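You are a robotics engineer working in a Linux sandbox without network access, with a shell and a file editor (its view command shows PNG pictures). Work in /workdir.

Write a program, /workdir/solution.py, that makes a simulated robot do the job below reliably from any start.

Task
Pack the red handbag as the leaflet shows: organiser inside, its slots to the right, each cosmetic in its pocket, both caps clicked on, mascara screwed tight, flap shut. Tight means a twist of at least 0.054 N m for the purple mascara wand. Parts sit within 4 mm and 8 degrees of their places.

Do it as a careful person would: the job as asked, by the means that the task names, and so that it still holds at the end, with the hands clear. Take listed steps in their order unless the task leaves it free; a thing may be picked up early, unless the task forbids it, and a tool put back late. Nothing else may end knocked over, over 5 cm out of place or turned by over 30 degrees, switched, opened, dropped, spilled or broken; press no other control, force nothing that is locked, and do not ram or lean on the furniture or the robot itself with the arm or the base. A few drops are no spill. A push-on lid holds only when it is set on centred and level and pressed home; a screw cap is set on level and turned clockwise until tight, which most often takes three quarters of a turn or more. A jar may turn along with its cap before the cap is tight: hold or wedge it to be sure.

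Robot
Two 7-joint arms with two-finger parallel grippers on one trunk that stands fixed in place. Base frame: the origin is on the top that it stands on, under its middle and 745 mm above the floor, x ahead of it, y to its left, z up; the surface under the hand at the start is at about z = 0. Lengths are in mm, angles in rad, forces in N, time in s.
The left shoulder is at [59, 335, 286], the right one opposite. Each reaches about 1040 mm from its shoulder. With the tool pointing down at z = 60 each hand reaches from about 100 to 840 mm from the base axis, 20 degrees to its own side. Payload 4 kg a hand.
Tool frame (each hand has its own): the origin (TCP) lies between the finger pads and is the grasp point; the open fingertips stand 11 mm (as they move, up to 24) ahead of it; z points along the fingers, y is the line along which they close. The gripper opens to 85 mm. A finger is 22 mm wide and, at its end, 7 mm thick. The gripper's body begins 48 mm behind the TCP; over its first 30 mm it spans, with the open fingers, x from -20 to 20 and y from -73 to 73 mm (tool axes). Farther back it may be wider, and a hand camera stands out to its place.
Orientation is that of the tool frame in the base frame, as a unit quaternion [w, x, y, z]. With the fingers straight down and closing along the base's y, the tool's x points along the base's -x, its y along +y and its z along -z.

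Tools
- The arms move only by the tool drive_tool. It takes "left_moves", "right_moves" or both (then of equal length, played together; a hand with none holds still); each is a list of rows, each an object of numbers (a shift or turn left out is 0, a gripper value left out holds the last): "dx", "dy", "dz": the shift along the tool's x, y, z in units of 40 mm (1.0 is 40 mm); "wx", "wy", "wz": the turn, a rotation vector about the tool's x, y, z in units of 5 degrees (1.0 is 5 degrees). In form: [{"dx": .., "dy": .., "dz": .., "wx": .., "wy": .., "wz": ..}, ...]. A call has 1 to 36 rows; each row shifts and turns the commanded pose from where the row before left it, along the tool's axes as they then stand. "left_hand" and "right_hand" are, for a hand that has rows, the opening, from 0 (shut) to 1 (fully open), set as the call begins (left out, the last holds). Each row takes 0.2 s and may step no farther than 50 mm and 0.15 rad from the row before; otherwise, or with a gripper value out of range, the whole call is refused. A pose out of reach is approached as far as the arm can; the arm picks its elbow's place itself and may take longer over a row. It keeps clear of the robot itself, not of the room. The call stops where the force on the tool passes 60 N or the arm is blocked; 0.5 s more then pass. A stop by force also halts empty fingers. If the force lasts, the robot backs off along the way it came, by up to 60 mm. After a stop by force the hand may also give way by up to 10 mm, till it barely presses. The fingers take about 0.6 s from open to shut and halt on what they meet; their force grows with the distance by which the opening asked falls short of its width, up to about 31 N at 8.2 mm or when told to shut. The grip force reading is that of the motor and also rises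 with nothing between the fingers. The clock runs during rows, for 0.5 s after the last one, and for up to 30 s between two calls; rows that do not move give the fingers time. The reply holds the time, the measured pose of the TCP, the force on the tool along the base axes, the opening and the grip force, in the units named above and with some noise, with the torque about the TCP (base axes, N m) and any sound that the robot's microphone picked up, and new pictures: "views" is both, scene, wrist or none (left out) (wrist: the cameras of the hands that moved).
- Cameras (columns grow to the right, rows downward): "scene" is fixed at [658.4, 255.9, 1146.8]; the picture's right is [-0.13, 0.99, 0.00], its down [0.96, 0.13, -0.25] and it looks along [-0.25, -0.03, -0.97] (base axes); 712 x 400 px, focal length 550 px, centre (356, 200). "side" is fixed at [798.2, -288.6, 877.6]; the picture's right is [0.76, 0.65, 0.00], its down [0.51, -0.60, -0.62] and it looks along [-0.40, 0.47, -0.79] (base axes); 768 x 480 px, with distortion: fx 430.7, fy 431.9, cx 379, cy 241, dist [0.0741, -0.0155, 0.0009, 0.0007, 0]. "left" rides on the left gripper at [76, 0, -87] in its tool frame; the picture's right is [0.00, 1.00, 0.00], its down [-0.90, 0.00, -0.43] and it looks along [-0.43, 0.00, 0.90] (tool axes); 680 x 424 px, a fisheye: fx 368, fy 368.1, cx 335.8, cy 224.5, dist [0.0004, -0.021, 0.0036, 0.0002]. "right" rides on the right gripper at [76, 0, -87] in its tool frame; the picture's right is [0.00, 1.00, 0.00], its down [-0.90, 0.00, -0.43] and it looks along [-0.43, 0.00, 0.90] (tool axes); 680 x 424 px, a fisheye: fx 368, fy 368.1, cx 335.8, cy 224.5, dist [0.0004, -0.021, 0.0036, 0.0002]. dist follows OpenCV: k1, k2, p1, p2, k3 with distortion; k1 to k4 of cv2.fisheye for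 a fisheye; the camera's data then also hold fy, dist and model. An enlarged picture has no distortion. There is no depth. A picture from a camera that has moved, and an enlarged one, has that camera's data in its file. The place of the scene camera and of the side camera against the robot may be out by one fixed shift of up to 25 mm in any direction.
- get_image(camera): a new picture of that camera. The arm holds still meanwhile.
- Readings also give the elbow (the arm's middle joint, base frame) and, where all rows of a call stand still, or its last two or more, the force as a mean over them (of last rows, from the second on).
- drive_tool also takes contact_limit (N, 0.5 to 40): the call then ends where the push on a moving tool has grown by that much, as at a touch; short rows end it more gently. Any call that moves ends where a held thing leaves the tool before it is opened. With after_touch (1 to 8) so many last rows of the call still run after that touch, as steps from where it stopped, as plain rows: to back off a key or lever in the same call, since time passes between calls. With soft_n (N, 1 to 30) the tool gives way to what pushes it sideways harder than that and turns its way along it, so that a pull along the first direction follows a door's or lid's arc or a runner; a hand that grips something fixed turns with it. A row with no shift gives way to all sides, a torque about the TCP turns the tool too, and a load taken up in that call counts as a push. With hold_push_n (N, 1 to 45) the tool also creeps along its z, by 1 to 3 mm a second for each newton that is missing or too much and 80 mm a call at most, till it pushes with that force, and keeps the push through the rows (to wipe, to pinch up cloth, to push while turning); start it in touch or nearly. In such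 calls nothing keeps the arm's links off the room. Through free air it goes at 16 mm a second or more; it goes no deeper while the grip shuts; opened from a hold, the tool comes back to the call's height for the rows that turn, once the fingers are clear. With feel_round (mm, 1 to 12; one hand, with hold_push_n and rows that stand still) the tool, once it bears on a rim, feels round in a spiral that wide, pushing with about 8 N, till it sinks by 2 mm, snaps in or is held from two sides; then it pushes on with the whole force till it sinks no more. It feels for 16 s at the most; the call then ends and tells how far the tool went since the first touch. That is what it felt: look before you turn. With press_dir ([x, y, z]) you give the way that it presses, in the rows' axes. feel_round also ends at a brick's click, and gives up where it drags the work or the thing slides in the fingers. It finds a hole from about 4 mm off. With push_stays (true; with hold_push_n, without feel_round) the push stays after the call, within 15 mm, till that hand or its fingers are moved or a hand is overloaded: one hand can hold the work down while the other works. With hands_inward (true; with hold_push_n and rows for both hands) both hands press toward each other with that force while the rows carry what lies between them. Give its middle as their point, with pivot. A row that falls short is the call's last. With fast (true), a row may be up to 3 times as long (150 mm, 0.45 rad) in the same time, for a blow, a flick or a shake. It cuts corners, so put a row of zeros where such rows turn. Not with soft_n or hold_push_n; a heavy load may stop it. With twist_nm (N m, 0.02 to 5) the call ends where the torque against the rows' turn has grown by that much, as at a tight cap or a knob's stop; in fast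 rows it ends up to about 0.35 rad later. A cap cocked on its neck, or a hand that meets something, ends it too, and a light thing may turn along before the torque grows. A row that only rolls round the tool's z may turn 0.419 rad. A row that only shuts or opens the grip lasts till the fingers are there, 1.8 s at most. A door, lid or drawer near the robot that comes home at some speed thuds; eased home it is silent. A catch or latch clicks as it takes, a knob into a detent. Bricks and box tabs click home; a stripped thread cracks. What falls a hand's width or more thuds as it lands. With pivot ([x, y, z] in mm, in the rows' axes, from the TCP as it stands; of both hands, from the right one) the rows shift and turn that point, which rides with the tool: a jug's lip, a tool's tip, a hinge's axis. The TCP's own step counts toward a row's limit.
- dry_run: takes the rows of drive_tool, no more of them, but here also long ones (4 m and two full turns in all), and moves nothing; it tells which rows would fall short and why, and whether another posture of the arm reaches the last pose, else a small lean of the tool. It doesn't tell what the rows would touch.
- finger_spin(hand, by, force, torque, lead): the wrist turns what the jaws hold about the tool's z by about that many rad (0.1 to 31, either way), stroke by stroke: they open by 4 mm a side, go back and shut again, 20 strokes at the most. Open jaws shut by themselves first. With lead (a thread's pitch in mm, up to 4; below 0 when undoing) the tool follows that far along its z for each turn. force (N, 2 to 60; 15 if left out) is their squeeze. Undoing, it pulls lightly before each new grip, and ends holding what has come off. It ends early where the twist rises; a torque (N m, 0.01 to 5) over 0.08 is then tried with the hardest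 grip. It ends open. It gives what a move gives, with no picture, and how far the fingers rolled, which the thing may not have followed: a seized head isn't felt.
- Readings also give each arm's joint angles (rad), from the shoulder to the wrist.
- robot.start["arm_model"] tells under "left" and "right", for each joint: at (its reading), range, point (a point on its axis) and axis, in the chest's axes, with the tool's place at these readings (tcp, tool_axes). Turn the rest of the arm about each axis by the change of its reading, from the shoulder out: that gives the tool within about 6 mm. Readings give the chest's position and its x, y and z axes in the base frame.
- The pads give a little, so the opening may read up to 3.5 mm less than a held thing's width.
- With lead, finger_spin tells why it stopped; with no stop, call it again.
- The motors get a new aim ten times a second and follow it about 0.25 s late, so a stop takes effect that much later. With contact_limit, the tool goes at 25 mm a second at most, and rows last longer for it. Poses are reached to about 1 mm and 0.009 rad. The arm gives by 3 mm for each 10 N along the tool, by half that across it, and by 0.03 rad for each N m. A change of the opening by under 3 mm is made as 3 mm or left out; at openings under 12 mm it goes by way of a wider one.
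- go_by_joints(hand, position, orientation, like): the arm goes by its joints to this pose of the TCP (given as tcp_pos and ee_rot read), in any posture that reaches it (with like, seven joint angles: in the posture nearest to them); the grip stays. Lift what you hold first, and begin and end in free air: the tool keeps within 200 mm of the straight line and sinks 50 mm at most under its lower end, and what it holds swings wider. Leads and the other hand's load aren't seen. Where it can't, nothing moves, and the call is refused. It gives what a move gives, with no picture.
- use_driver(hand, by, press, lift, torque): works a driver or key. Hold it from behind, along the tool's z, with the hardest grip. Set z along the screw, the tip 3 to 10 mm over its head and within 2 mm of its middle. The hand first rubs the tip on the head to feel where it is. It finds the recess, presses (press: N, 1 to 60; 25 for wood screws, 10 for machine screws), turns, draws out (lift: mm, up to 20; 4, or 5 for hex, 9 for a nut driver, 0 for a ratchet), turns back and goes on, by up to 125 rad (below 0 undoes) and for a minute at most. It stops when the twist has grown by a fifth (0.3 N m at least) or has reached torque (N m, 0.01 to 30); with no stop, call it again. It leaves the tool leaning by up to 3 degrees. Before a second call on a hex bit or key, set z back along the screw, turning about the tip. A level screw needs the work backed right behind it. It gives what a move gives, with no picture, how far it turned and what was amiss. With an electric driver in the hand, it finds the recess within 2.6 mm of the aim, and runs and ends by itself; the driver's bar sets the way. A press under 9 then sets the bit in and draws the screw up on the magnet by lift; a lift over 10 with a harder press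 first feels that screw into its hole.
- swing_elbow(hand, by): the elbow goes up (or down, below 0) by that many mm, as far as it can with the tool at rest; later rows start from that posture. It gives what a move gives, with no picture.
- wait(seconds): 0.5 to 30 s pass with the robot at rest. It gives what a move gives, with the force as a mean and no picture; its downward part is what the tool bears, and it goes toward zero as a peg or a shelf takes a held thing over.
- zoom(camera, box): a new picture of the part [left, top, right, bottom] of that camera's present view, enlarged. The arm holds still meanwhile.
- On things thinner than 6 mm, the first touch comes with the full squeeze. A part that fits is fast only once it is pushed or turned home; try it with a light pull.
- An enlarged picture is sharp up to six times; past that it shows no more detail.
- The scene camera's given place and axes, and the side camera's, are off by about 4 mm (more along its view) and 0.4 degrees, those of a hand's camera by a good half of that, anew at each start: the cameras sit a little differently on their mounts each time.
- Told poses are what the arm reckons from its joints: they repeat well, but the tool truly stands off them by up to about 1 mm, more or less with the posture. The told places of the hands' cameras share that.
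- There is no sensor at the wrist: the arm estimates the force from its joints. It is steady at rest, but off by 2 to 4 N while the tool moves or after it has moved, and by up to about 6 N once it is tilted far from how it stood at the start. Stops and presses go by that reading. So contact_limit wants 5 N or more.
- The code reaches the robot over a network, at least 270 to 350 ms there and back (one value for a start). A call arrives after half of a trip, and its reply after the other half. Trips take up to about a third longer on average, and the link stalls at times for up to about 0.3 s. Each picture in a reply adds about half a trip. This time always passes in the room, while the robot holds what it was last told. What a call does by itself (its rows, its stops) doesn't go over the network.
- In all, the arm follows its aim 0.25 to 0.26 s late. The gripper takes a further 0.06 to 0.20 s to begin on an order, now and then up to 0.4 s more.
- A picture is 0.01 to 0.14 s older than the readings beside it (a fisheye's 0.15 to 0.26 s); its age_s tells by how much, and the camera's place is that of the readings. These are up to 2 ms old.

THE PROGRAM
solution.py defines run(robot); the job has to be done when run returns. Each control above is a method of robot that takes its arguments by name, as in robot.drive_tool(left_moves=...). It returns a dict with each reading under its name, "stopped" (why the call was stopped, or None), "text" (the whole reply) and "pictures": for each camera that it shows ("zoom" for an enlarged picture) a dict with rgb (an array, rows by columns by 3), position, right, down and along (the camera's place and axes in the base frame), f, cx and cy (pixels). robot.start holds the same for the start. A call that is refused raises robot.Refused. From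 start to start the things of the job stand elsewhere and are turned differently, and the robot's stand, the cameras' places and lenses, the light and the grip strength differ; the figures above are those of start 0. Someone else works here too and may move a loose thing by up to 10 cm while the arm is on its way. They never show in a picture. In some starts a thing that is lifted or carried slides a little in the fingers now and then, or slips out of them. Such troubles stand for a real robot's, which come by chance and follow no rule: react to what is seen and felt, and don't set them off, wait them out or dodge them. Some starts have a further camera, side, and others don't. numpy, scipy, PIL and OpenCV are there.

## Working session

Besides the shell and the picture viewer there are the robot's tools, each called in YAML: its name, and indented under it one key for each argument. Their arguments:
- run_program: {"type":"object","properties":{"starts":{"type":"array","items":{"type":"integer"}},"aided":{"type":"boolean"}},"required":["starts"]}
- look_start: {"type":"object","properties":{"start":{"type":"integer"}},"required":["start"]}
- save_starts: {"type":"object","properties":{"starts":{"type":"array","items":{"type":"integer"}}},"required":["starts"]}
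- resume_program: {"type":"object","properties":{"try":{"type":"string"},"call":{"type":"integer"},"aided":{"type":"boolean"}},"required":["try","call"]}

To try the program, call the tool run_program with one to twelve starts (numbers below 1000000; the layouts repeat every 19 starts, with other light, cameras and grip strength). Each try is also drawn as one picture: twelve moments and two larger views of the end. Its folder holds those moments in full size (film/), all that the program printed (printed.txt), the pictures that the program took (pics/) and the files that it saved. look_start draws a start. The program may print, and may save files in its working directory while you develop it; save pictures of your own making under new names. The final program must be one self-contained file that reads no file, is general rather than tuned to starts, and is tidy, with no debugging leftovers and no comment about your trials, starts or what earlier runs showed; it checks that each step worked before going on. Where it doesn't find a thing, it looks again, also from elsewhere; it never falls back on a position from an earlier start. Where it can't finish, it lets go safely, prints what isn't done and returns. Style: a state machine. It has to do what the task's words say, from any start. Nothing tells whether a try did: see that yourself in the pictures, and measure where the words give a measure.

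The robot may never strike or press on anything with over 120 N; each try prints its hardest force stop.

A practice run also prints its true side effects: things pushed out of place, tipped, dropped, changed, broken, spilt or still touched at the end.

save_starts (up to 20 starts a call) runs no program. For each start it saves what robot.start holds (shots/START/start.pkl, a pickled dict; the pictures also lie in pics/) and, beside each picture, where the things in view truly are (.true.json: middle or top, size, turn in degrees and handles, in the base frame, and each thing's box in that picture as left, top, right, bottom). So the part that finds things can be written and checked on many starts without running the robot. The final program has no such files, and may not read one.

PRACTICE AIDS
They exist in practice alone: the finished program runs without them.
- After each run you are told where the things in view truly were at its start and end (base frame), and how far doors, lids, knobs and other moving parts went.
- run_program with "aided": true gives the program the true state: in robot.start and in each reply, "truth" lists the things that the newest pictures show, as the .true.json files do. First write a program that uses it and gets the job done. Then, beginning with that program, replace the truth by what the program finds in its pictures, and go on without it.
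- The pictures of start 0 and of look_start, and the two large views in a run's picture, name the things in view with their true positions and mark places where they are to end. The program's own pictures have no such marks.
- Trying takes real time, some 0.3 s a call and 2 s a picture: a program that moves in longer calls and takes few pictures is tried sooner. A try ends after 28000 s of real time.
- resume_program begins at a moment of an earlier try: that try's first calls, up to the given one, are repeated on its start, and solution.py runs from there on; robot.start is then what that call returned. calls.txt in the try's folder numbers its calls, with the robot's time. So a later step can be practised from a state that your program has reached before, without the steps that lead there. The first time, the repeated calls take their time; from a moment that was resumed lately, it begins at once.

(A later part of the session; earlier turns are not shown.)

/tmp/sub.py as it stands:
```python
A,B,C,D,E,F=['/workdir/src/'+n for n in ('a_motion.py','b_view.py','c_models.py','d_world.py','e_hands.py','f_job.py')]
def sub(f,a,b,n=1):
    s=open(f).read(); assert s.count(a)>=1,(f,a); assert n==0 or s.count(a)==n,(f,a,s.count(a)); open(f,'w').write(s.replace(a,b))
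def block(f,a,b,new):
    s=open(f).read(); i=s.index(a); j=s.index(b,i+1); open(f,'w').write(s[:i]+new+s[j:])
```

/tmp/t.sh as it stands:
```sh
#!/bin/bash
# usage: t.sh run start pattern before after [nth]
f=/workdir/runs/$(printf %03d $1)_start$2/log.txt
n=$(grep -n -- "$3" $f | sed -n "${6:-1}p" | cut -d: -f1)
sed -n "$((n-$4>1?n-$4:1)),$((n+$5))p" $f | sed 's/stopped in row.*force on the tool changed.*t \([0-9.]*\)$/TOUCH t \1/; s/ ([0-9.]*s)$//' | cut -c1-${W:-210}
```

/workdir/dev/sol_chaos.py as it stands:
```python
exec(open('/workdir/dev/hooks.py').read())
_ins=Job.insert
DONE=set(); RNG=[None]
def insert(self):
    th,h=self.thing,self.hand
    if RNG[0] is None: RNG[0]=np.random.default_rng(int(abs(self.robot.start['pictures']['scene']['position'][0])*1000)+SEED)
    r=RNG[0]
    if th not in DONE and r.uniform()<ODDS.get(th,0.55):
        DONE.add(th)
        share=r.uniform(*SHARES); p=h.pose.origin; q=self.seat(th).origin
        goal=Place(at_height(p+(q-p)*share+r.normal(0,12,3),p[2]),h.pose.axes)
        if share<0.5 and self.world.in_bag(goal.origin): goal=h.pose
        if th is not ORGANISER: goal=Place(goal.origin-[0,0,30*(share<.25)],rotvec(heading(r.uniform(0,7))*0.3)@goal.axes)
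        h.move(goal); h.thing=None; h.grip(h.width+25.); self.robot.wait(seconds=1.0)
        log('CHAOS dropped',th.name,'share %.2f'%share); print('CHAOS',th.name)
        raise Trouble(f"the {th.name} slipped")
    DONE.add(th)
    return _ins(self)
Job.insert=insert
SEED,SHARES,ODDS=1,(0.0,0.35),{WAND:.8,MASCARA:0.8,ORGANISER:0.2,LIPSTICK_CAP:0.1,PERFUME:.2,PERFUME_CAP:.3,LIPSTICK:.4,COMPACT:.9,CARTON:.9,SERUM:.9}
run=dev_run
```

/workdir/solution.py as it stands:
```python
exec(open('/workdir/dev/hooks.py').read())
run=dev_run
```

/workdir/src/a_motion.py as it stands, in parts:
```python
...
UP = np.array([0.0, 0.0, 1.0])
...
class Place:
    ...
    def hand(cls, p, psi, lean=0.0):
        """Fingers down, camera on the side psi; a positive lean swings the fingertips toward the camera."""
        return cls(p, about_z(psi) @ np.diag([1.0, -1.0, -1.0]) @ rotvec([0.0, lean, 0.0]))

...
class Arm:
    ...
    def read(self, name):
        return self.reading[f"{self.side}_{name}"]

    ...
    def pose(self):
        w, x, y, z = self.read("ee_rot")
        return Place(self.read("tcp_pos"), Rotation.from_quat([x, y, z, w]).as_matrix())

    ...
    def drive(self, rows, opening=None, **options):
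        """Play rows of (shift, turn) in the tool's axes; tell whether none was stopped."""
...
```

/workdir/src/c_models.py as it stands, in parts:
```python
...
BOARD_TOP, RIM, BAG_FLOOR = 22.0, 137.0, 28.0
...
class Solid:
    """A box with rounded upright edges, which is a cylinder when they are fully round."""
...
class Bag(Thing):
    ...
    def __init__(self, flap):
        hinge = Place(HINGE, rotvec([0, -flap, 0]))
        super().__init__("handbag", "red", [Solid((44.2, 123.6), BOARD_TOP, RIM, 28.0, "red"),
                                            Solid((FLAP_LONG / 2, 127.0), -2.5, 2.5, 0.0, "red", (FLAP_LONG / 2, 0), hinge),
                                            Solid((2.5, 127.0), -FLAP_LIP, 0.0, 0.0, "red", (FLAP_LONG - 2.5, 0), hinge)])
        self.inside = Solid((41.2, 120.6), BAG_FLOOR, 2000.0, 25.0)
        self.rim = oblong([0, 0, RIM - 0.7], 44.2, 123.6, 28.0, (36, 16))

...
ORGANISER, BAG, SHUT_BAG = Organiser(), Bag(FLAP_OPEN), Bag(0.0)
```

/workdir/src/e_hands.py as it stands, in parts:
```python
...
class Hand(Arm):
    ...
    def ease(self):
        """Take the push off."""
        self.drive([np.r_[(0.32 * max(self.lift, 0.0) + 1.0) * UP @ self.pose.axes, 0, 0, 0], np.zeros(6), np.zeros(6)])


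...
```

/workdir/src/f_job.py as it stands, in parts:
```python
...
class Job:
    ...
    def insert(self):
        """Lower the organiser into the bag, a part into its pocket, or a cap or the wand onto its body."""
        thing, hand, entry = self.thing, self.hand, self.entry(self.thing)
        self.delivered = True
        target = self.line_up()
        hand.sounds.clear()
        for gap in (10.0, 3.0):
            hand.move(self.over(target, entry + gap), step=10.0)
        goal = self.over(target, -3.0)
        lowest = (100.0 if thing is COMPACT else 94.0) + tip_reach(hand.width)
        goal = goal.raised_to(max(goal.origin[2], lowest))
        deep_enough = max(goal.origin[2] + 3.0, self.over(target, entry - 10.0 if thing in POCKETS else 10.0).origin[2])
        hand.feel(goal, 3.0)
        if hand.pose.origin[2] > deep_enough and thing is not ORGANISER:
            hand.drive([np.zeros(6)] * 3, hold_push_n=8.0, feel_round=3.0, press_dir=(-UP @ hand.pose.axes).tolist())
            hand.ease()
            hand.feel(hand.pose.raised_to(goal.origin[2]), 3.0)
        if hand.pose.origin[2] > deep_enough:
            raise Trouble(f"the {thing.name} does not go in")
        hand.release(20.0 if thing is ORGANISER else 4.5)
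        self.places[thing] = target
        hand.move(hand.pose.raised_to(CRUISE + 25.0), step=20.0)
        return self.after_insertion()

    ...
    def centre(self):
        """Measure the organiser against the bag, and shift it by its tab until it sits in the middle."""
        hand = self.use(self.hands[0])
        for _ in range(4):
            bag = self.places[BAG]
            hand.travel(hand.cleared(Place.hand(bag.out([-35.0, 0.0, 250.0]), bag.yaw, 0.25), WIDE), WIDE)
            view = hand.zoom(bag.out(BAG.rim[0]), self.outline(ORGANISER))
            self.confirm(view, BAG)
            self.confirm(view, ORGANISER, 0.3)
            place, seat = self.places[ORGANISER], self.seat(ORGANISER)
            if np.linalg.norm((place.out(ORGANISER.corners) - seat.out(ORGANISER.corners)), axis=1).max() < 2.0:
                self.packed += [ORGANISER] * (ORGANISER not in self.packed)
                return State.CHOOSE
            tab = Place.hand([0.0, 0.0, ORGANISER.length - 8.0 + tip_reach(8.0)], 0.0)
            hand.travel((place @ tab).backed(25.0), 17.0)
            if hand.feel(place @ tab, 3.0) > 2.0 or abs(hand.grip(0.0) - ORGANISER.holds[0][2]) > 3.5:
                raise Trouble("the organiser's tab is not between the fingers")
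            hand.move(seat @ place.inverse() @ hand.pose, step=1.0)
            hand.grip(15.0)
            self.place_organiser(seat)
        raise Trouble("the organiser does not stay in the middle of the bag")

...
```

```bash
cd /workdir; python3 - <<'EOF'
exec(open('/tmp/sub.py').read())
sub(C,'Solid((44.2, 123.6), BOARD_TOP','Solid((44.8, 123.6), BOARD_TOP')
sub(C,'self.inside = Solid((41.2, 120.6)','self.inside = Solid((41.8, 120.6)')
sub(C,'RIM - 0.7], 44.2, 123.6','RIM - 0.7], 44.8, 123.6')
sub(F,'axis=1).max() < 2.0:','axis=1).max() < 1.7:')
sub(F,'''        if hand.pose.origin[2] > deep_enough and thing is not ORGANISER:
            hand.drive([np.zeros(6)] * 3, hold_push_n=8.0, feel_round=3.0, press_dir=(-UP @ hand.pose.axes).tolist())
            hand.ease()
''','''        if hand.pose.origin[2] > deep_enough:
            if thing is not ORGANISER:
                hand.drive([np.zeros(6)] * 3, hold_push_n=8.0, feel_round=3.0, press_dir=(-UP @ hand.pose.axes).tolist())
            hand.ease()
''')
EOF
awk 'length>130{print FILENAME": "FNR": "length}' src/*.py; sed -i 's/^SEED,SHARES,ODDS=.*/SEED,SHARES,ODDS=5,(0.0,0.6),{WAND:.3,MASCARA:0.3,ORGANISER:0.15,LIPSTICK_CAP:0.2,PERFUME:.5,PERFUME_CAP:.3,LIPSTICK:.3,COMPACT:.3,CARTON:.3,SERUM:.4}/' dev/sol_chaos.py; cp dev/sol_chaos.py solution.py
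```

```text
(no output)
```

run_program:
  starts: [168,169,170,171,172,173,174,175]
  aided: true

```text
start 168: the program ran to its end; ended at 492 s after 235 calls; force stops 0; side effects: bag perfume on the floor; picture: runs/061_start168/film.png
truly, at the start (base frame, mm): red handbag middle [355.0, 291.0, 80.0], turned 89.0 degrees; beige organiser middle [244.0, 36.0, 72.0], turned 89.0 degrees; gold lipstick middle [494.0, -106.0, 36.0], turned -125.0 degrees; purple mascara middle [364.0, 31.0, 41.0], turned 89.0 degrees; teal perfume spray middle [514.0, 154.0, 40.0], turned 125.0 degrees; orange serum bottle middle [419.0, 490.0, 69.0], turned 89.0 degrees; pink highlighter carton middle [309.0, 512.0, 46.0], turned 89.0 degrees; black blusher compact middle [311.0, 592.0, 40.0], turned 89.0 degrees; gold lipstick cap middle [420.0, -101.0, 10.0], turned 124.0 degrees; purple mascara wand middle [444.0, 29.0, 70.0], turned 89.0 degrees; teal perfume cap middle [445.0, 99.0, 35.0], turned 89.0 degrees; red handbag flap middle [245.0, 294.0, 163.0], turned to 172.0 degrees (shut 0.0, open 172.0); steel wand stand middle [444.0, 29.0, 49.0], turned 89.0 degrees; white work board middle [345.0, 292.0, 11.0], turned 89.0 degrees
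truly, at the end (base frame, mm): red handbag middle [355.0, 291.0, 80.0], turned 89.0 degrees; beige organiser middle [355.0, 292.0, 78.0], turned 89.0 degrees; gold lipstick middle [494.0, -106.0, 36.0], turned -125.0 degrees; purple mascara middle [364.0, 31.0, 41.0], turned 89.0 degrees; teal perfume spray middle [923.0, 263.0, -733.0], turned -59.0 degrees; orange serum bottle middle [419.0, 490.0, 69.0], turned 89.0 degrees; pink highlighter carton middle [309.0, 512.0, 46.0], turned 89.0 degrees; black blusher compact middle [311.0, 592.0, 40.0], turned 89.0 degrees; gold lipstick cap middle [420.0, -101.0, 10.0], turned 124.0 degrees; purple mascara wand middle [444.0, 29.0, 70.0], turned 89.0 degrees; teal perfume cap middle [445.0, 99.0, 35.0], turned 89.0 degrees; red handbag flap middle [245.0, 294.0, 163.0], turned to 172.0 degrees (shut 0.0, open 172.0); handbag leaflet middle [-11.0, 672.0, 133.0], turned 97.0 degrees
truly, parts that move: red handbag flap turns from 0 (shut) to 172 (open) degrees: 172 at the start, 172 to 172 on the way, 172 at the end
CHAOS perfume
insert: the perfume slipped
find: the perfume is not to be seen
find: the perfume is not to be seen
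find: the perfume is not to be seen
find: the perfume is not to be seen
find: the perfume is not to be seen
find: the perfume is not to be seen
find: the perfume is not to be seen
Not done: perfume, mascara, lipstick, perfume cap, lipstick cap, mascara wand, blusher compact, highlighter carton, serum, flap.

start 169: the program ran to its end; ended at 1362 s after 659 calls; force stops 0; side effects: none; picture: runs/061_start169/film.png
truly, at the start (base frame, mm): red handbag middle [348.0, 287.0, 80.0], turned 89.0 degrees; beige organiser middle [240.0, 30.0, 72.0], turned 89.0 degrees; gold lipstick middle [359.0, -43.0, 46.0], turned 89.0 degrees; purple mascara middle [360.0, 27.0, 41.0], turned 89.0 degrees; teal perfume spray middle [361.0, 97.0, 50.0], turned 89.0 degrees; orange serum bottle middle [411.0, 486.0, 69.0], turned 89.0 degrees; pink highlighter carton middle [301.0, 507.0, 46.0], turned 89.0 degrees; black blusher compact middle [302.0, 587.0, 40.0], turned 89.0 degrees; gold lipstick cap middle [439.0, -44.0, 31.0], turned 89.0 degrees; purple mascara wand middle [440.0, 26.0, 70.0], turned 89.0 degrees; teal perfume cap middle [441.0, 96.0, 35.0], turned 89.0 degrees; steel wand stand middle [440.0, 26.0, 49.0], turned 89.0 degrees; handbag leaflet middle [-29.0, 639.0, 133.0], turned 99.0 degrees; red handbag flap middle [238.0, 288.0, 163.0], turned to 172.0 degrees (shut 0.0, open 172.0); white work board middle [338.0, 287.0, 11.0], turned 89.0 degrees
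truly, at the end (base frame, mm): red handbag middle [356.0, 341.0, 79.0], turned 81.0 degrees; beige organiser middle [356.0, 342.0, 78.0], turned 81.0 degrees; gold lipstick middle [341.0, 247.0, 70.0], turned 94.0 degrees; purple mascara middle [346.0, 279.0, 66.0], turned -91.0 degrees; teal perfume spray middle [351.0, 312.0, 75.0], turned 70.0 degrees; orange serum bottle middle [361.0, 375.0, 81.0], turned -27.0 degrees; pink highlighter carton middle [367.0, 410.0, 71.0], turned 81.0 degrees; black blusher compact middle [371.0, 442.0, 65.0], turned 82.0 degrees; gold lipstick cap middle [341.0, 247.0, 90.0], turned 108.0 degrees; purple mascara wand middle [346.0, 279.0, 91.0], turned -168.0 degrees; teal perfume cap middle [351.0, 312.0, 108.0], turned 87.0 degrees; red handbag flap middle [376.0, 338.0, 126.0], turned to -0.0 degrees (shut 0.0, open 172.0); handbag leaflet middle [-29.0, 639.0, 133.0], turned 99.0 degrees
truly, parts that move: red handbag flap turns from 0 (shut) to 172 (open) degrees: 172 at the start, -0 to 172 on the way, -0 at the end
CHAOS organiser
insert: the organiser slipped
CHAOS perfume
insert: the perfume slipped
CHAOS mascara
insert: the mascara slipped
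CHAOS lipstick
insert: the lipstick slipped
set_down: the lipstick slipped out of the fingers
CHAOS perfume cap
insert: the perfume cap slipped
CHAOS highlighter carton
insert: the highlighter carton slipped
CHAOS serum
insert: the serum slipped
The handbag is packed and shut.

start 170: the program ran to its end; ended at 1374 s after 654 calls; force stops 0; side effects: none; picture: runs/061_start170/film.png
truly, at the start (base frame, mm): red handbag middle [360.0, 290.0, 80.0], turned 90.0 degrees; beige organiser middle [255.0, 32.0, 72.0], turned 90.0 degrees; gold lipstick middle [473.0, -105.0, 36.0], turned -103.0 degrees; purple mascara middle [375.0, 30.0, 41.0], turned 90.0 degrees; teal perfume spray middle [145.0, 258.0, 11.0], turned -88.0 degrees; orange serum bottle middle [420.0, 490.0, 69.0], turned 90.0 degrees; pink highlighter carton middle [310.0, 510.0, 46.0], turned 90.0 degrees; black blusher compact middle [310.0, 590.0, 40.0], turned 90.0 degrees; gold lipstick cap middle [528.0, -51.0, 10.0], turned -160.0 degrees; purple mascara wand middle [455.0, 30.0, 70.0], turned 90.0 degrees; teal perfume cap middle [455.0, 100.0, 35.0], turned 90.0 degrees; steel wand stand middle [455.0, 30.0, 49.0], turned 90.0 degrees; red handbag flap middle [250.0, 290.0, 163.0], turned to 172.0 degrees (shut 0.0, open 172.0); white work board middle [350.0, 290.0, 11.0], turned 90.0 degrees
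truly, at the end (base frame, mm): red handbag middle [359.0, 291.0, 80.0], turned 89.0 degrees; beige organiser middle [360.0, 293.0, 78.0], turned 89.0 degrees; gold lipstick middle [359.0, 197.0, 71.0], turned -94.0 degrees; purple mascara middle [360.0, 229.0, 66.0], turned 158.0 degrees; teal perfume spray middle [360.0, 261.0, 75.0], turned -167.0 degrees; orange serum bottle middle [361.0, 326.0, 82.0], turned 90.0 degrees; pink highlighter carton middle [362.0, 361.0, 71.0], turned 89.0 degrees; black blusher compact middle [362.0, 394.0, 65.0], turned 89.0 degrees; gold lipstick cap middle [359.0, 197.0, 90.0], turned 3.0 degrees; purple mascara wand middle [360.0, 229.0, 91.0], turned 47.0 degrees; teal perfume cap middle [360.0, 261.0, 108.0], turned 141.0 degrees; handbag leaflet middle [29.0, 620.0, 133.0], turned 82.0 degrees; red handbag flap middle [380.0, 291.0, 126.0], turned to -0.0 degrees (shut 0.0, open 172.0)
truly, parts that move: red handbag flap turns from 0 (shut) to 172 (open) degrees: 172 at the start, -0 to 172 on the way, -0 at the end
CHAOS organiser
insert: the organiser slipped
CHAOS perfume
insert: the perfume slipped
CHAOS mascara
insert: the mascara slipped
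CHAOS lipstick
insert: the lipstick slipped
CHAOS perfume cap
insert: the perfume cap slipped
CHAOS mascara wand
insert: the mascara wand slipped
The handbag is packed and shut.

start 171: the program ran to its end; ended at 933 s after 460 calls; force stops 0; side effects: none; picture: runs/061_start171/film.png
truly, at the start (base frame, mm): red handbag middle [355.0, 292.0, 80.0], turned 90.0 degrees; beige organiser middle [251.0, 34.0, 72.0], turned 90.0 degrees; gold lipstick middle [371.0, -38.0, 46.0], turned 90.0 degrees; purple mascara middle [371.0, 32.0, 41.0], turned 90.0 degrees; teal perfume spray middle [523.0, 239.0, 40.0], turned 43.0 degrees; orange serum bottle middle [415.0, 493.0, 69.0], turned 90.0 degrees; pink highlighter carton middle [305.0, 512.0, 46.0], turned 90.0 degrees; black blusher compact middle [305.0, 592.0, 40.0], turned 90.0 degrees; gold lipstick cap middle [463.0, -108.0, 10.0], turned 120.0 degrees; purple mascara wand middle [451.0, 33.0, 70.0], turned 90.0 degrees; teal perfume cap middle [451.0, 103.0, 35.0], turned 90.0 degrees; red handbag flap middle [245.0, 292.0, 163.0], turned to 172.0 degrees (shut 0.0, open 172.0); steel wand stand middle [451.0, 33.0, 49.0], turned 90.0 degrees; white work board middle [345.0, 292.0, 11.0], turned 90.0 degrees
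truly, at the end (base frame, mm): red handbag middle [356.0, 292.0, 80.0], turned 90.0 degrees; beige organiser middle [356.0, 292.0, 78.0], turned 90.0 degrees; gold lipstick middle [356.0, 196.0, 71.0], turned 125.0 degrees; purple mascara middle [357.0, 228.0, 66.0], turned -160.0 degrees; teal perfume spray middle [357.0, 262.0, 75.0], turned 42.0 degrees; orange serum bottle middle [357.0, 326.0, 82.0], turned 90.0 degrees; pink highlighter carton middle [356.0, 361.0, 71.0], turned 90.0 degrees; black blusher compact middle [356.0, 394.0, 65.0], turned 90.0 degrees; gold lipstick cap middle [356.0, 196.0, 90.0], turned 34.0 degrees; purple mascara wand middle [357.0, 228.0, 91.0], turned 162.0 degrees; teal perfume cap middle [357.0, 262.0, 108.0], turned 91.0 degrees; handbag leaflet middle [40.0, 615.0, 133.0], turned 81.0 degrees; red handbag flap middle [376.0, 292.0, 126.0], turned to -0.0 degrees (shut 0.0, open 172.0)
truly, parts that move: red handbag flap turns from 0 (shut) to 172 (open) degrees: 172 at the start, -0 to 172 on the way, -0 at the end
CHAOS highlighter carton
insert: the highlighter carton slipped
The handbag is packed and shut.

start 172: the program ran to its end; ended at 1230 s after 603 calls; force stops 0; side effects: none; picture: runs/061_start172/film.png
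truly, at the start (base frame, mm): red handbag middle [374.0, 303.0, 80.0], turned 89.0 degrees; beige organiser middle [263.0, 48.0, 72.0], turned 89.0 degrees; gold lipstick middle [381.0, -27.0, 46.0], turned 89.0 degrees; purple mascara middle [383.0, 43.0, 41.0], turned 89.0 degrees; teal perfume spray middle [385.0, 113.0, 50.0], turned 89.0 degrees; orange serum bottle middle [439.0, 502.0, 69.0], turned 89.0 degrees; pink highlighter carton middle [329.0, 524.0, 46.0], turned 89.0 degrees; black blusher compact middle [331.0, 604.0, 40.0], turned 89.0 degrees; gold lipstick cap middle [461.0, -29.0, 31.0], turned 89.0 degrees; purple mascara wand middle [463.0, 41.0, 70.0], turned 89.0 degrees; teal perfume cap middle [464.0, 111.0, 35.0], turned 89.0 degrees; steel wand stand middle [463.0, 41.0, 49.0], turned 89.0 degrees; red handbag flap middle [264.0, 306.0, 163.0], turned to 172.0 degrees (shut 0.0, open 172.0); white work board middle [364.0, 303.0, 11.0], turned 89.0 degrees
truly, at the end (base frame, mm): red handbag middle [373.0, 301.0, 80.0], turned 89.0 degrees; beige organiser middle [373.0, 303.0, 78.0], turned 89.0 degrees; gold lipstick middle [371.0, 206.0, 71.0], turned 123.0 degrees; purple mascara middle [372.0, 239.0, 66.0], turned 175.0 degrees; teal perfume spray middle [372.0, 271.0, 75.0], turned 90.0 degrees; orange serum bottle middle [373.0, 336.0, 82.0], turned -139.0 degrees; pink highlighter carton middle [373.0, 371.0, 71.0], turned 89.0 degrees; black blusher compact middle [374.0, 404.0, 65.0], turned 89.0 degrees; gold lipstick cap middle [371.0, 206.0, 90.0], turned -121.0 degrees; purple mascara wand middle [372.0, 239.0, 91.0], turned 22.0 degrees; teal perfume cap middle [372.0, 271.0, 108.0], turned 134.0 degrees; red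 handbag flap middle [394.0, 301.0, 126.0], turned to -0.0 degrees (shut 0.0, open 172.0); handbag leaflet middle [3.0, 657.0, 133.0], turned 100.0 degrees
truly, parts that move: red handbag flap turns from 0 (shut) to 172 (open) degrees: 172 at the start, -0 to 172 on the way, -0 at the end
CHAOS perfume cap
insert: the perfume cap slipped
CHAOS lipstick cap
insert: the lipstick cap slipped
CHAOS mascara wand
insert: the mascara wand slipped
grasp: the mascara wand is no longer where it was
CHAOS highlighter carton
insert: the highlighter carton slipped
CHAOS serum
insert: the serum slipped
set_down: the left hand was held up on its way
The handbag is packed and shut.

start 173: the program ran to its end; ended at 1181 s after 568 calls; force stops 0; side effects: none; picture: runs/061_start173/film.png
truly, at the start (base frame, mm): red handbag middle [366.0, 314.0, 80.0], turned 91.0 degrees; beige organiser middle [264.0, 55.0, 72.0], turned 91.0 degrees; gold lipstick middle [385.0, -15.0, 46.0], turned 91.0 degrees; purple mascara middle [384.0, 55.0, 41.0], turned 91.0 degrees; teal perfume spray middle [383.0, 125.0, 50.0], turned 91.0 degrees; orange serum bottle middle [423.0, 515.0, 69.0], turned 91.0 degrees; pink highlighter carton middle [313.0, 534.0, 46.0], turned 91.0 degrees; black blusher compact middle [312.0, 614.0, 40.0], turned 91.0 degrees; gold lipstick cap middle [481.0, -76.0, 10.0], turned -66.0 degrees; purple mascara wand middle [464.0, 56.0, 70.0], turned 91.0 degrees; teal perfume cap middle [463.0, 126.0, 35.0], turned 91.0 degrees; red handbag flap middle [256.0, 313.0, 163.0], turned to 172.0 degrees (shut 0.0, open 172.0); steel wand stand middle [464.0, 56.0, 49.0], turned 91.0 degrees; white work board middle [356.0, 314.0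, 11.0], turned 91.0 degrees
truly, at the end (base frame, mm): red handbag middle [366.0, 314.0, 80.0], turned 91.0 degrees; beige organiser middle [366.0, 315.0, 78.0], turned 91.0 degrees; gold lipstick middle [368.0, 220.0, 71.0], turned 125.0 degrees; purple mascara middle [368.0, 252.0, 66.0], turned 157.0 degrees; teal perfume spray middle [367.0, 284.0, 75.0], turned -17.0 degrees; orange serum bottle middle [365.0, 349.0, 82.0], turned 90.0 degrees; pink highlighter carton middle [364.0, 384.0, 71.0], turned 91.0 degrees; black blusher compact middle [364.0, 416.0, 65.0], turned 92.0 degrees; gold lipstick cap middle [368.0, 220.0, 90.0], turned -126.0 degrees; purple mascara wand middle [368.0, 252.0, 91.0], turned -92.0 degrees; teal perfume cap middle [367.0, 284.0, 108.0], turned 91.0 degrees; red handbag flap middle [386.0, 315.0, 126.0], turned to -0.0 degrees (shut 0.0, open 172.0); handbag leaflet middle [-5.0, 620.0, 133.0], turned 85.0 degrees
truly, parts that move: red handbag flap turns from 0 (shut) to 172 (open) degrees: 172 at the start, -0 to 172 on the way, -0 at the end
CHAOS perfume
insert: the perfume slipped
CHAOS mascara wand
insert: the mascara wand slipped
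CHAOS highlighter carton
insert: the highlighter carton slipped
grasp: no hand can get at the highlighter carton
The handbag is packed and shut.

start 174: the program ran to its end; ended at 1427 s after 662 calls; force stops 0; side effects: none; picture: runs/061_start174/film.png
truly, at the start (base frame, mm): red handbag middle [346.0, 328.0, 80.0], turned 88.0 degrees; beige organiser middle [232.0, 74.0, 72.0], turned 88.0 degrees; gold lipstick middle [417.0, -65.0, 36.0], turned -6.0 degrees; purple mascara middle [351.0, 68.0, 41.0], turned 88.0 degrees; teal perfume spray middle [354.0, 137.0, 50.0], turned 88.0 degrees; orange serum bottle middle [413.0, 526.0, 69.0], turned 88.0 degrees; pink highlighter carton middle [304.0, 550.0, 46.0], turned 88.0 degrees; black blusher compact middle [307.0, 630.0, 40.0], turned 88.0 degrees; gold lipstick cap middle [429.0, -5.0, 31.0], turned 88.0 degrees; purple mascara wand middle [431.0, 65.0, 70.0], turned 88.0 degrees; teal perfume cap middle [434.0, 135.0, 35.0], turned 88.0 degrees; steel wand stand middle [431.0, 65.0, 49.0], turned 88.0 degrees; red handbag flap middle [236.0, 332.0, 163.0], turned to 172.0 degrees (shut 0.0, open 172.0); white work board middle [336.0, 328.0, 11.0], turned 88.0 degrees
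truly, at the end (base frame, mm): red handbag middle [347.0, 327.0, 80.0], turned 88.0 degrees; beige organiser middle [347.0, 328.0, 78.0], turned 88.0 degrees; gold lipstick middle [343.0, 231.0, 71.0], turned 28.0 degrees; purple mascara middle [345.0, 264.0, 66.0], turned 165.0 degrees; teal perfume spray middle [346.0, 297.0, 75.0], turned 31.0 degrees; orange serum bottle middle [348.0, 360.0, 82.0], turned 165.0 degrees; pink highlighter carton middle [350.0, 396.0, 71.0], turned 88.0 degrees; black blusher compact middle [351.0, 429.0, 65.0], turned 88.0 degrees; gold lipstick cap middle [343.0, 231.0, 90.0], turned 103.0 degrees; purple mascara wand middle [345.0, 264.0, 91.0], turned 153.0 degrees; teal perfume cap middle [346.0, 297.0, 108.0], turned 81.0 degrees; red handbag flap middle [367.0, 326.0, 126.0], turned to -0.0 degrees (shut 0.0, open 172.0); handbag leaflet middle [-34.0, 636.0, 133.0], turned 103.0 degrees
truly, parts that move: red handbag flap turns from 0 (shut) to 172 (open) degrees: 172 at the start, -0 to 172 on the way, -0 at the end
CHAOS perfume
insert: the perfume slipped
CHAOS perfume cap
insert: the perfume cap slipped
CHAOS highlighter carton
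insert: the highlighter carton slipped
CHAOS serum
insert: the serum slipped
grasp: no hand can get at the serum
sweep: the fingers met something beside the serum
grasp: no hand can get at the serum
grasp: no hand can get at the serum
The handbag is packed and shut.

start 175: the program ran to its end; ended at 1294 s after 543 calls; force stops 0; side effects: none; picture: runs/061_start175/film.png
truly, at the start (base frame, mm): red handbag middle [343.0, 327.0, 80.0], turned 88.0 degrees; beige organiser middle [230.0, 73.0, 72.0], turned 88.0 degrees; gold lipstick middle [546.0, 50.0, 9.0], turned 87.0 degrees; purple mascara middle [350.0, 67.0, 41.0], turned 88.0 degrees; teal perfume spray middle [352.0, 137.0, 50.0], turned 88.0 degrees; orange serum bottle middle [410.0, 525.0, 69.0], turned 88.0 degrees; pink highlighter carton middle [301.0, 549.0, 46.0], turned 88.0 degrees; black blusher compact middle [303.0, 629.0, 40.0], turned 88.0 degrees; gold lipstick cap middle [530.0, -73.0, 10.0], turned -127.0 degrees; purple mascara wand middle [430.0, 64.0, 70.0], turned 88.0 degrees; teal perfume cap middle [432.0, 134.0, 35.0], turned 88.0 degrees; red handbag flap middle [233.0, 331.0, 163.0], turned to 172.0 degrees (shut 0.0, open 172.0); steel wand stand middle [430.0, 64.0, 49.0], turned 88.0 degrees; white work board middle [333.0, 328.0, 11.0], turned 88.0 degrees
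truly, at the end (base frame, mm): red handbag middle [344.0, 327.0, 80.0], turned 88.0 degrees; beige organiser middle [344.0, 326.0, 78.0], turned 88.0 degrees; gold lipstick middle [341.0, 230.0, 71.0], turned 53.0 degrees; purple mascara middle [343.0, 262.0, 66.0], turned 78.0 degrees; teal perfume spray middle [343.0, 295.0, 75.0], turned 88.0 degrees; orange serum bottle middle [410.0, 525.0, 69.0], turned 88.0 degrees; pink highlighter carton middle [220.0, 481.0, 30.0], turned -22.0 degrees; black blusher compact middle [348.0, 426.0, 65.0], turned 88.0 degrees; gold lipstick cap middle [341.0, 230.0, 90.0], turned -18.0 degrees; purple mascara wand middle [343.0, 262.0, 91.0], turned 74.0 degrees; teal perfume cap middle [344.0, 295.0, 109.0], turned 88.0 degrees; red handbag flap middle [234.0, 331.0, 163.0], turned to 172.0 degrees (shut 0.0, open 172.0)
truly, parts that move: red handbag flap turns from 0 (shut) to 172 (open) degrees: 172 at the start, 172 to 172 on the way, 172 at the end
CHAOS mascara wand
insert: the mascara wand slipped
CHAOS blusher compact
insert: the blusher compact slipped
grasp: no hand can get at the blusher compact
find: the blusher compact is not where it seemed to be
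grasp: no hand can get at the blusher compact
CHAOS highlighter carton
insert: the highlighter carton slipped
grasp: no hand can get at the highlighter carton
sweep: the highlighter carton can't be pushed into the open
grasp: no hand can get at the highlighter carton
sweep: the highlighter carton can't be pushed into the open
grasp: no hand can get at the highlighter carton
sweep: the highlighter carton can't be pushed into the open
grasp: no hand can get at the highlighter carton
Not done: highlighter carton, serum, flap.
```

```bash
cd /workdir; grep -n "handbag.*TRUE" runs/061_start169/log.txt | sed 's/\(^[0-9]*\):.*TRUE/\1 TRUE/' | awk '{k=$3$4; if(k!=p)print; p=k}' | cut -c1-80; export W=170; /tmp/t.sh 61 169 CHAOS 3 14; echo; /tmp/t.sh 61 174 "== SWEEP" 5 12
```

```text
6 TRUE [348.0, 287.0, 80.0] 89.0 t0 (1.0s)
91 TRUE [356.0, 341.0, 79.0] 81.0 t0 (0.5s)
 #26 drive l 4  [268.1, 119.6, 246.4] F [-0.7, -3.8, 0.8] op 8.2 E [80, 323, 706]   t 65.0
 #27 drive l 1 {'left_hand': 0.39} [268.2, 119.8, 246.5] F [-0.6, -0.9, -0.7] op 33.7 E [80, 323, 706]   t 66.7
 #28 wait l 0 {'seconds': 1.0} [268.2, 119.7, 246.7] F [-0.4, -1.4, -0.3] op 33.7 E [80, 323, 706]   t 68.5
CHAOS dropped organiser share 0.35
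== RECOVER organiser call 28 t 68.5
 #29 drive l 3  [267.9, 120.7, 306.9] F [0.5, 1.7, -0.3] op 33.3 E [57, 339, 707]   t 70.3
 #30 drive l 8 {'left_hand': 1.0} [323.2, 350.4, 374.3] F [-0.4, 0.9, -0.8] op 85.3 E [-68, 424, 675]   t 72.8
    ELBOW sim [-68. 375. 684.] [ 0.29 -0.33  0.41  1.93 -0.05  1.28  0.65] real [0.592, -0.394, 0.565, 1.932, 0.072, 1.283, 0.482]
    BEHIND 123
 #31 shot 9 left 
    search handbag -> handbag [306.7 349.  120.6] -8.9 0.90 TRUE [356.0, 341.0, 79.0] 81.0 t0
== FIND organiser call 31 t 72.8
 #32 drive l 7 {'left_hand': 1.0} [259.7, 164.6, 334.0] F [0.1, 0.0, 1.3] op 85.3 E [-6, 436, 688]   t 76.2
 #33 shot 10 left 
    search organiser -> organiser [274.3 105.8  72. ] -0.9 0.84 TRUE [274.0, 106.0, 72.0] 89.0 t0
 #34 drive l 7 {'left_hand': 1.0} [390.9, 239.4, 196.8] F [-0.5, 0.2, 0.4] op 85.3 E [196, 271, 680]   t 80.0
 #35 shot 11 left 
 #36 drive l 10 {'left_hand': 1.0} [190.5, 58.6, 224.9] F [1.0, 0.2, -0.5] op 85.3 E [64, 293, 705]   t 83.8

 #511 shot 80 left 
    search serum -> serum [324.7 469.   36. ] LY -171 0.87 TRUE [323.0, 469.0, 36.0] 98.0 t90
    refit serum [323.9 469.3  36. ] LY -172 share 0.41 moved [-0.7 -0.2  0. ] TRUE [323.0, 469.0, 36.0] 98.0 t90 ov112
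== GRASP serum call 511 t 1050.0
    plan none
== SWEEP serum call 511 t 1050.0
    plan none
    plan none
    plan serum left cost 5.63 direct False tcp [440. 472.  55.] psi 8 axis [ 0.02 -0.17 -0.98] open 42 out 1 landing serum [386.5 606.2  36. ] LY -135
 #512 drive l 2  [499.8, 481.9, 191.8] F [-1.2, 0.1, 0.7] op 85.2 E [345, 459, 568]   t 1069.0
 #513 swing l 0 {'by': 300.0} [500.0, 481.7, 191.7] F [-1.2, 0.4, 0.6] op 85.2 E [344, 414, 585]  left hand out of reach, approached as far as the arm can: row 1 t 1070.7
 #514 drive l 36 {'left_hand': 0.0} [281.0, 529.0, 192.1] F [-1.2, 0.3, 1.8] op 0.0 E [15, 735, 391]   t 1079.0
 #515 drive l 5 {'left_hand': 0.0} [268.2, 524.6, 191.7] F [-1.1, 0.7, -0.6] op 0.0 E [-16, 739, 350]   t 1080.9
 #516 swing l 0 {'by': 300.0} [268.5, 524.7, 191.4] F [-0.6, 0.7, 2.5] op 0.0 E [67, 548, 646]   t 1084.6
 #517 drive l 3  [266.9, 524.7, 110.3] F [1.2, 3.0, 2.0] op 0.0 E [83, 600, 608]   t 1086.0
 #518 drive l 19 {'contact_limit': 6.0} [265.0, 488.7, 53.0] F [-0.8, -0.1, 0.5] op 0.0 E [102, 628, 580]   t 1090.7
    NEAR work board 3
    NEAR handbag 8
```

```bash
cd /workdir && ls -la . src dev old && cat dev/build.py && wc -l src/*.py
```

```text
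.:
total 48
drwxr-xr-x  10 agent agent 4096 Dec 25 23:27 .
drwxr-xr-x  22 root  root  4096 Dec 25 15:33 ..
drwxr-xr-x   3 agent agent 4096 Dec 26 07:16 dev
drwxr-xr-x   2 agent agent 4096 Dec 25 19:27 my
drwxr-xr-x   4 agent agent 4096 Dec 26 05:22 old
drwxr-xr-x   2 agent agent 4096 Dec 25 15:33 pics
drwxr-xr-x 202 agent agent 4096 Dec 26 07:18 runs
drwxr-xr-x  21 agent agent 4096 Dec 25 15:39 shots
-rw-r--r--   1 agent agent  675 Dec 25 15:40 show_truth.py
-rw-r--r--   1 agent agent 1126 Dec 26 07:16 solution.py
drwxr-xr-x   2 agent agent 4096 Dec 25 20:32 src
drwxr-xr-x   3 agent agent 4096 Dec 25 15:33 start0

dev:
total 76
drwxr-xr-x  3 agent agent 4096 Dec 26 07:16 .
drwxr-xr-x 10 agent agent 4096 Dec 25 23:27 ..
drwxr-xr-x  2 agent agent 4096 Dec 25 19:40 __pycache__
-rw-r--r--  1 agent agent 3905 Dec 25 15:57 base.py
-rw-r--r--  1 agent agent  117 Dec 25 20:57 build.py
-rw-r--r--  1 agent agent 1755 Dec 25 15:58 cam.py
-rw-r--r--  1 agent agent 3277 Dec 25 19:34 dv.py
-rw-r--r--  1 agent agent 1970 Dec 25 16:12 exp.py
-rw-r--r--  1 agent agent 6840 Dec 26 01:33 hooks.py
-rw-r--r--  1 agent agent 1013 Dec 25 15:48 kin.py
-rw-r--r--  1 agent agent 1047 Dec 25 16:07 m1.py
-rw-r--r--  1 agent agent  786 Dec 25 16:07 m2.py
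-rw-r--r--  1 agent agent  483 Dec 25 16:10 m3.py
-rw-r--r--  1 agent agent  957 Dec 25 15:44 mont.py
-rw-r--r--  1 agent agent 1126 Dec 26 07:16 sol_chaos.py
-rw-r--r--  1 agent agent   55 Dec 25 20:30 sol_dev.py
-rw-r--r--  1 agent agent  335 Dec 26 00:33 sol_rel.py
-rw-r--r--  1 agent agent 1671 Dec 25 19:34 tr.py

old:
total 320
drwxr-xr-x  4 agent agent   4096 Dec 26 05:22 .
drwxr-xr-x 10 agent agent   4096 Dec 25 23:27 ..
-rw-r--r--  1 agent agent   1970 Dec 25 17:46 exp1.py
-rw-r--r--  1 agent agent  94646 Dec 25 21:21 sol_035.py
-rw-r--r--  1 agent agent  99863 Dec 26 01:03 sol_047.py
-rw-r--r--  1 agent agent 104403 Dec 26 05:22 sol_057.py
drwxr-xr-x  2 agent agent   4096 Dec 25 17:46 src1
drwxr-xr-x  2 agent agent   4096 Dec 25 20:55 src_034

src:
total 124
drwxr-xr-x  2 agent agent  4096 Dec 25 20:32 .
drwxr-xr-x 10 agent agent  4096 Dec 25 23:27 ..
-rw-r--r--  1 agent agent 13164 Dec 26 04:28 a_motion.py
-rw-r--r--  1 agent agent 10800 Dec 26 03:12 b_view.py
-rw-r--r--  1 agent agent 12221 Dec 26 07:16 c_models.py
-rw-r--r--  1 agent agent 16996 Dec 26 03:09 d_world.py
-rw-r--r--  1 agent agent 23886 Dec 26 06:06 e_hands.py
-rw-r--r--  1 agent agent 30472 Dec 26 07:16 f_job.py
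import sys; sys.path.insert(0,'/workdir/dev')
from dv import source
open('/workdir/solution.py','w').write(source())
   321 src/a_motion.py
   190 src/b_view.py
   208 src/c_models.py
   298 src/d_world.py
   415 src/e_hands.py
   594 src/f_job.py
  2026 total
```

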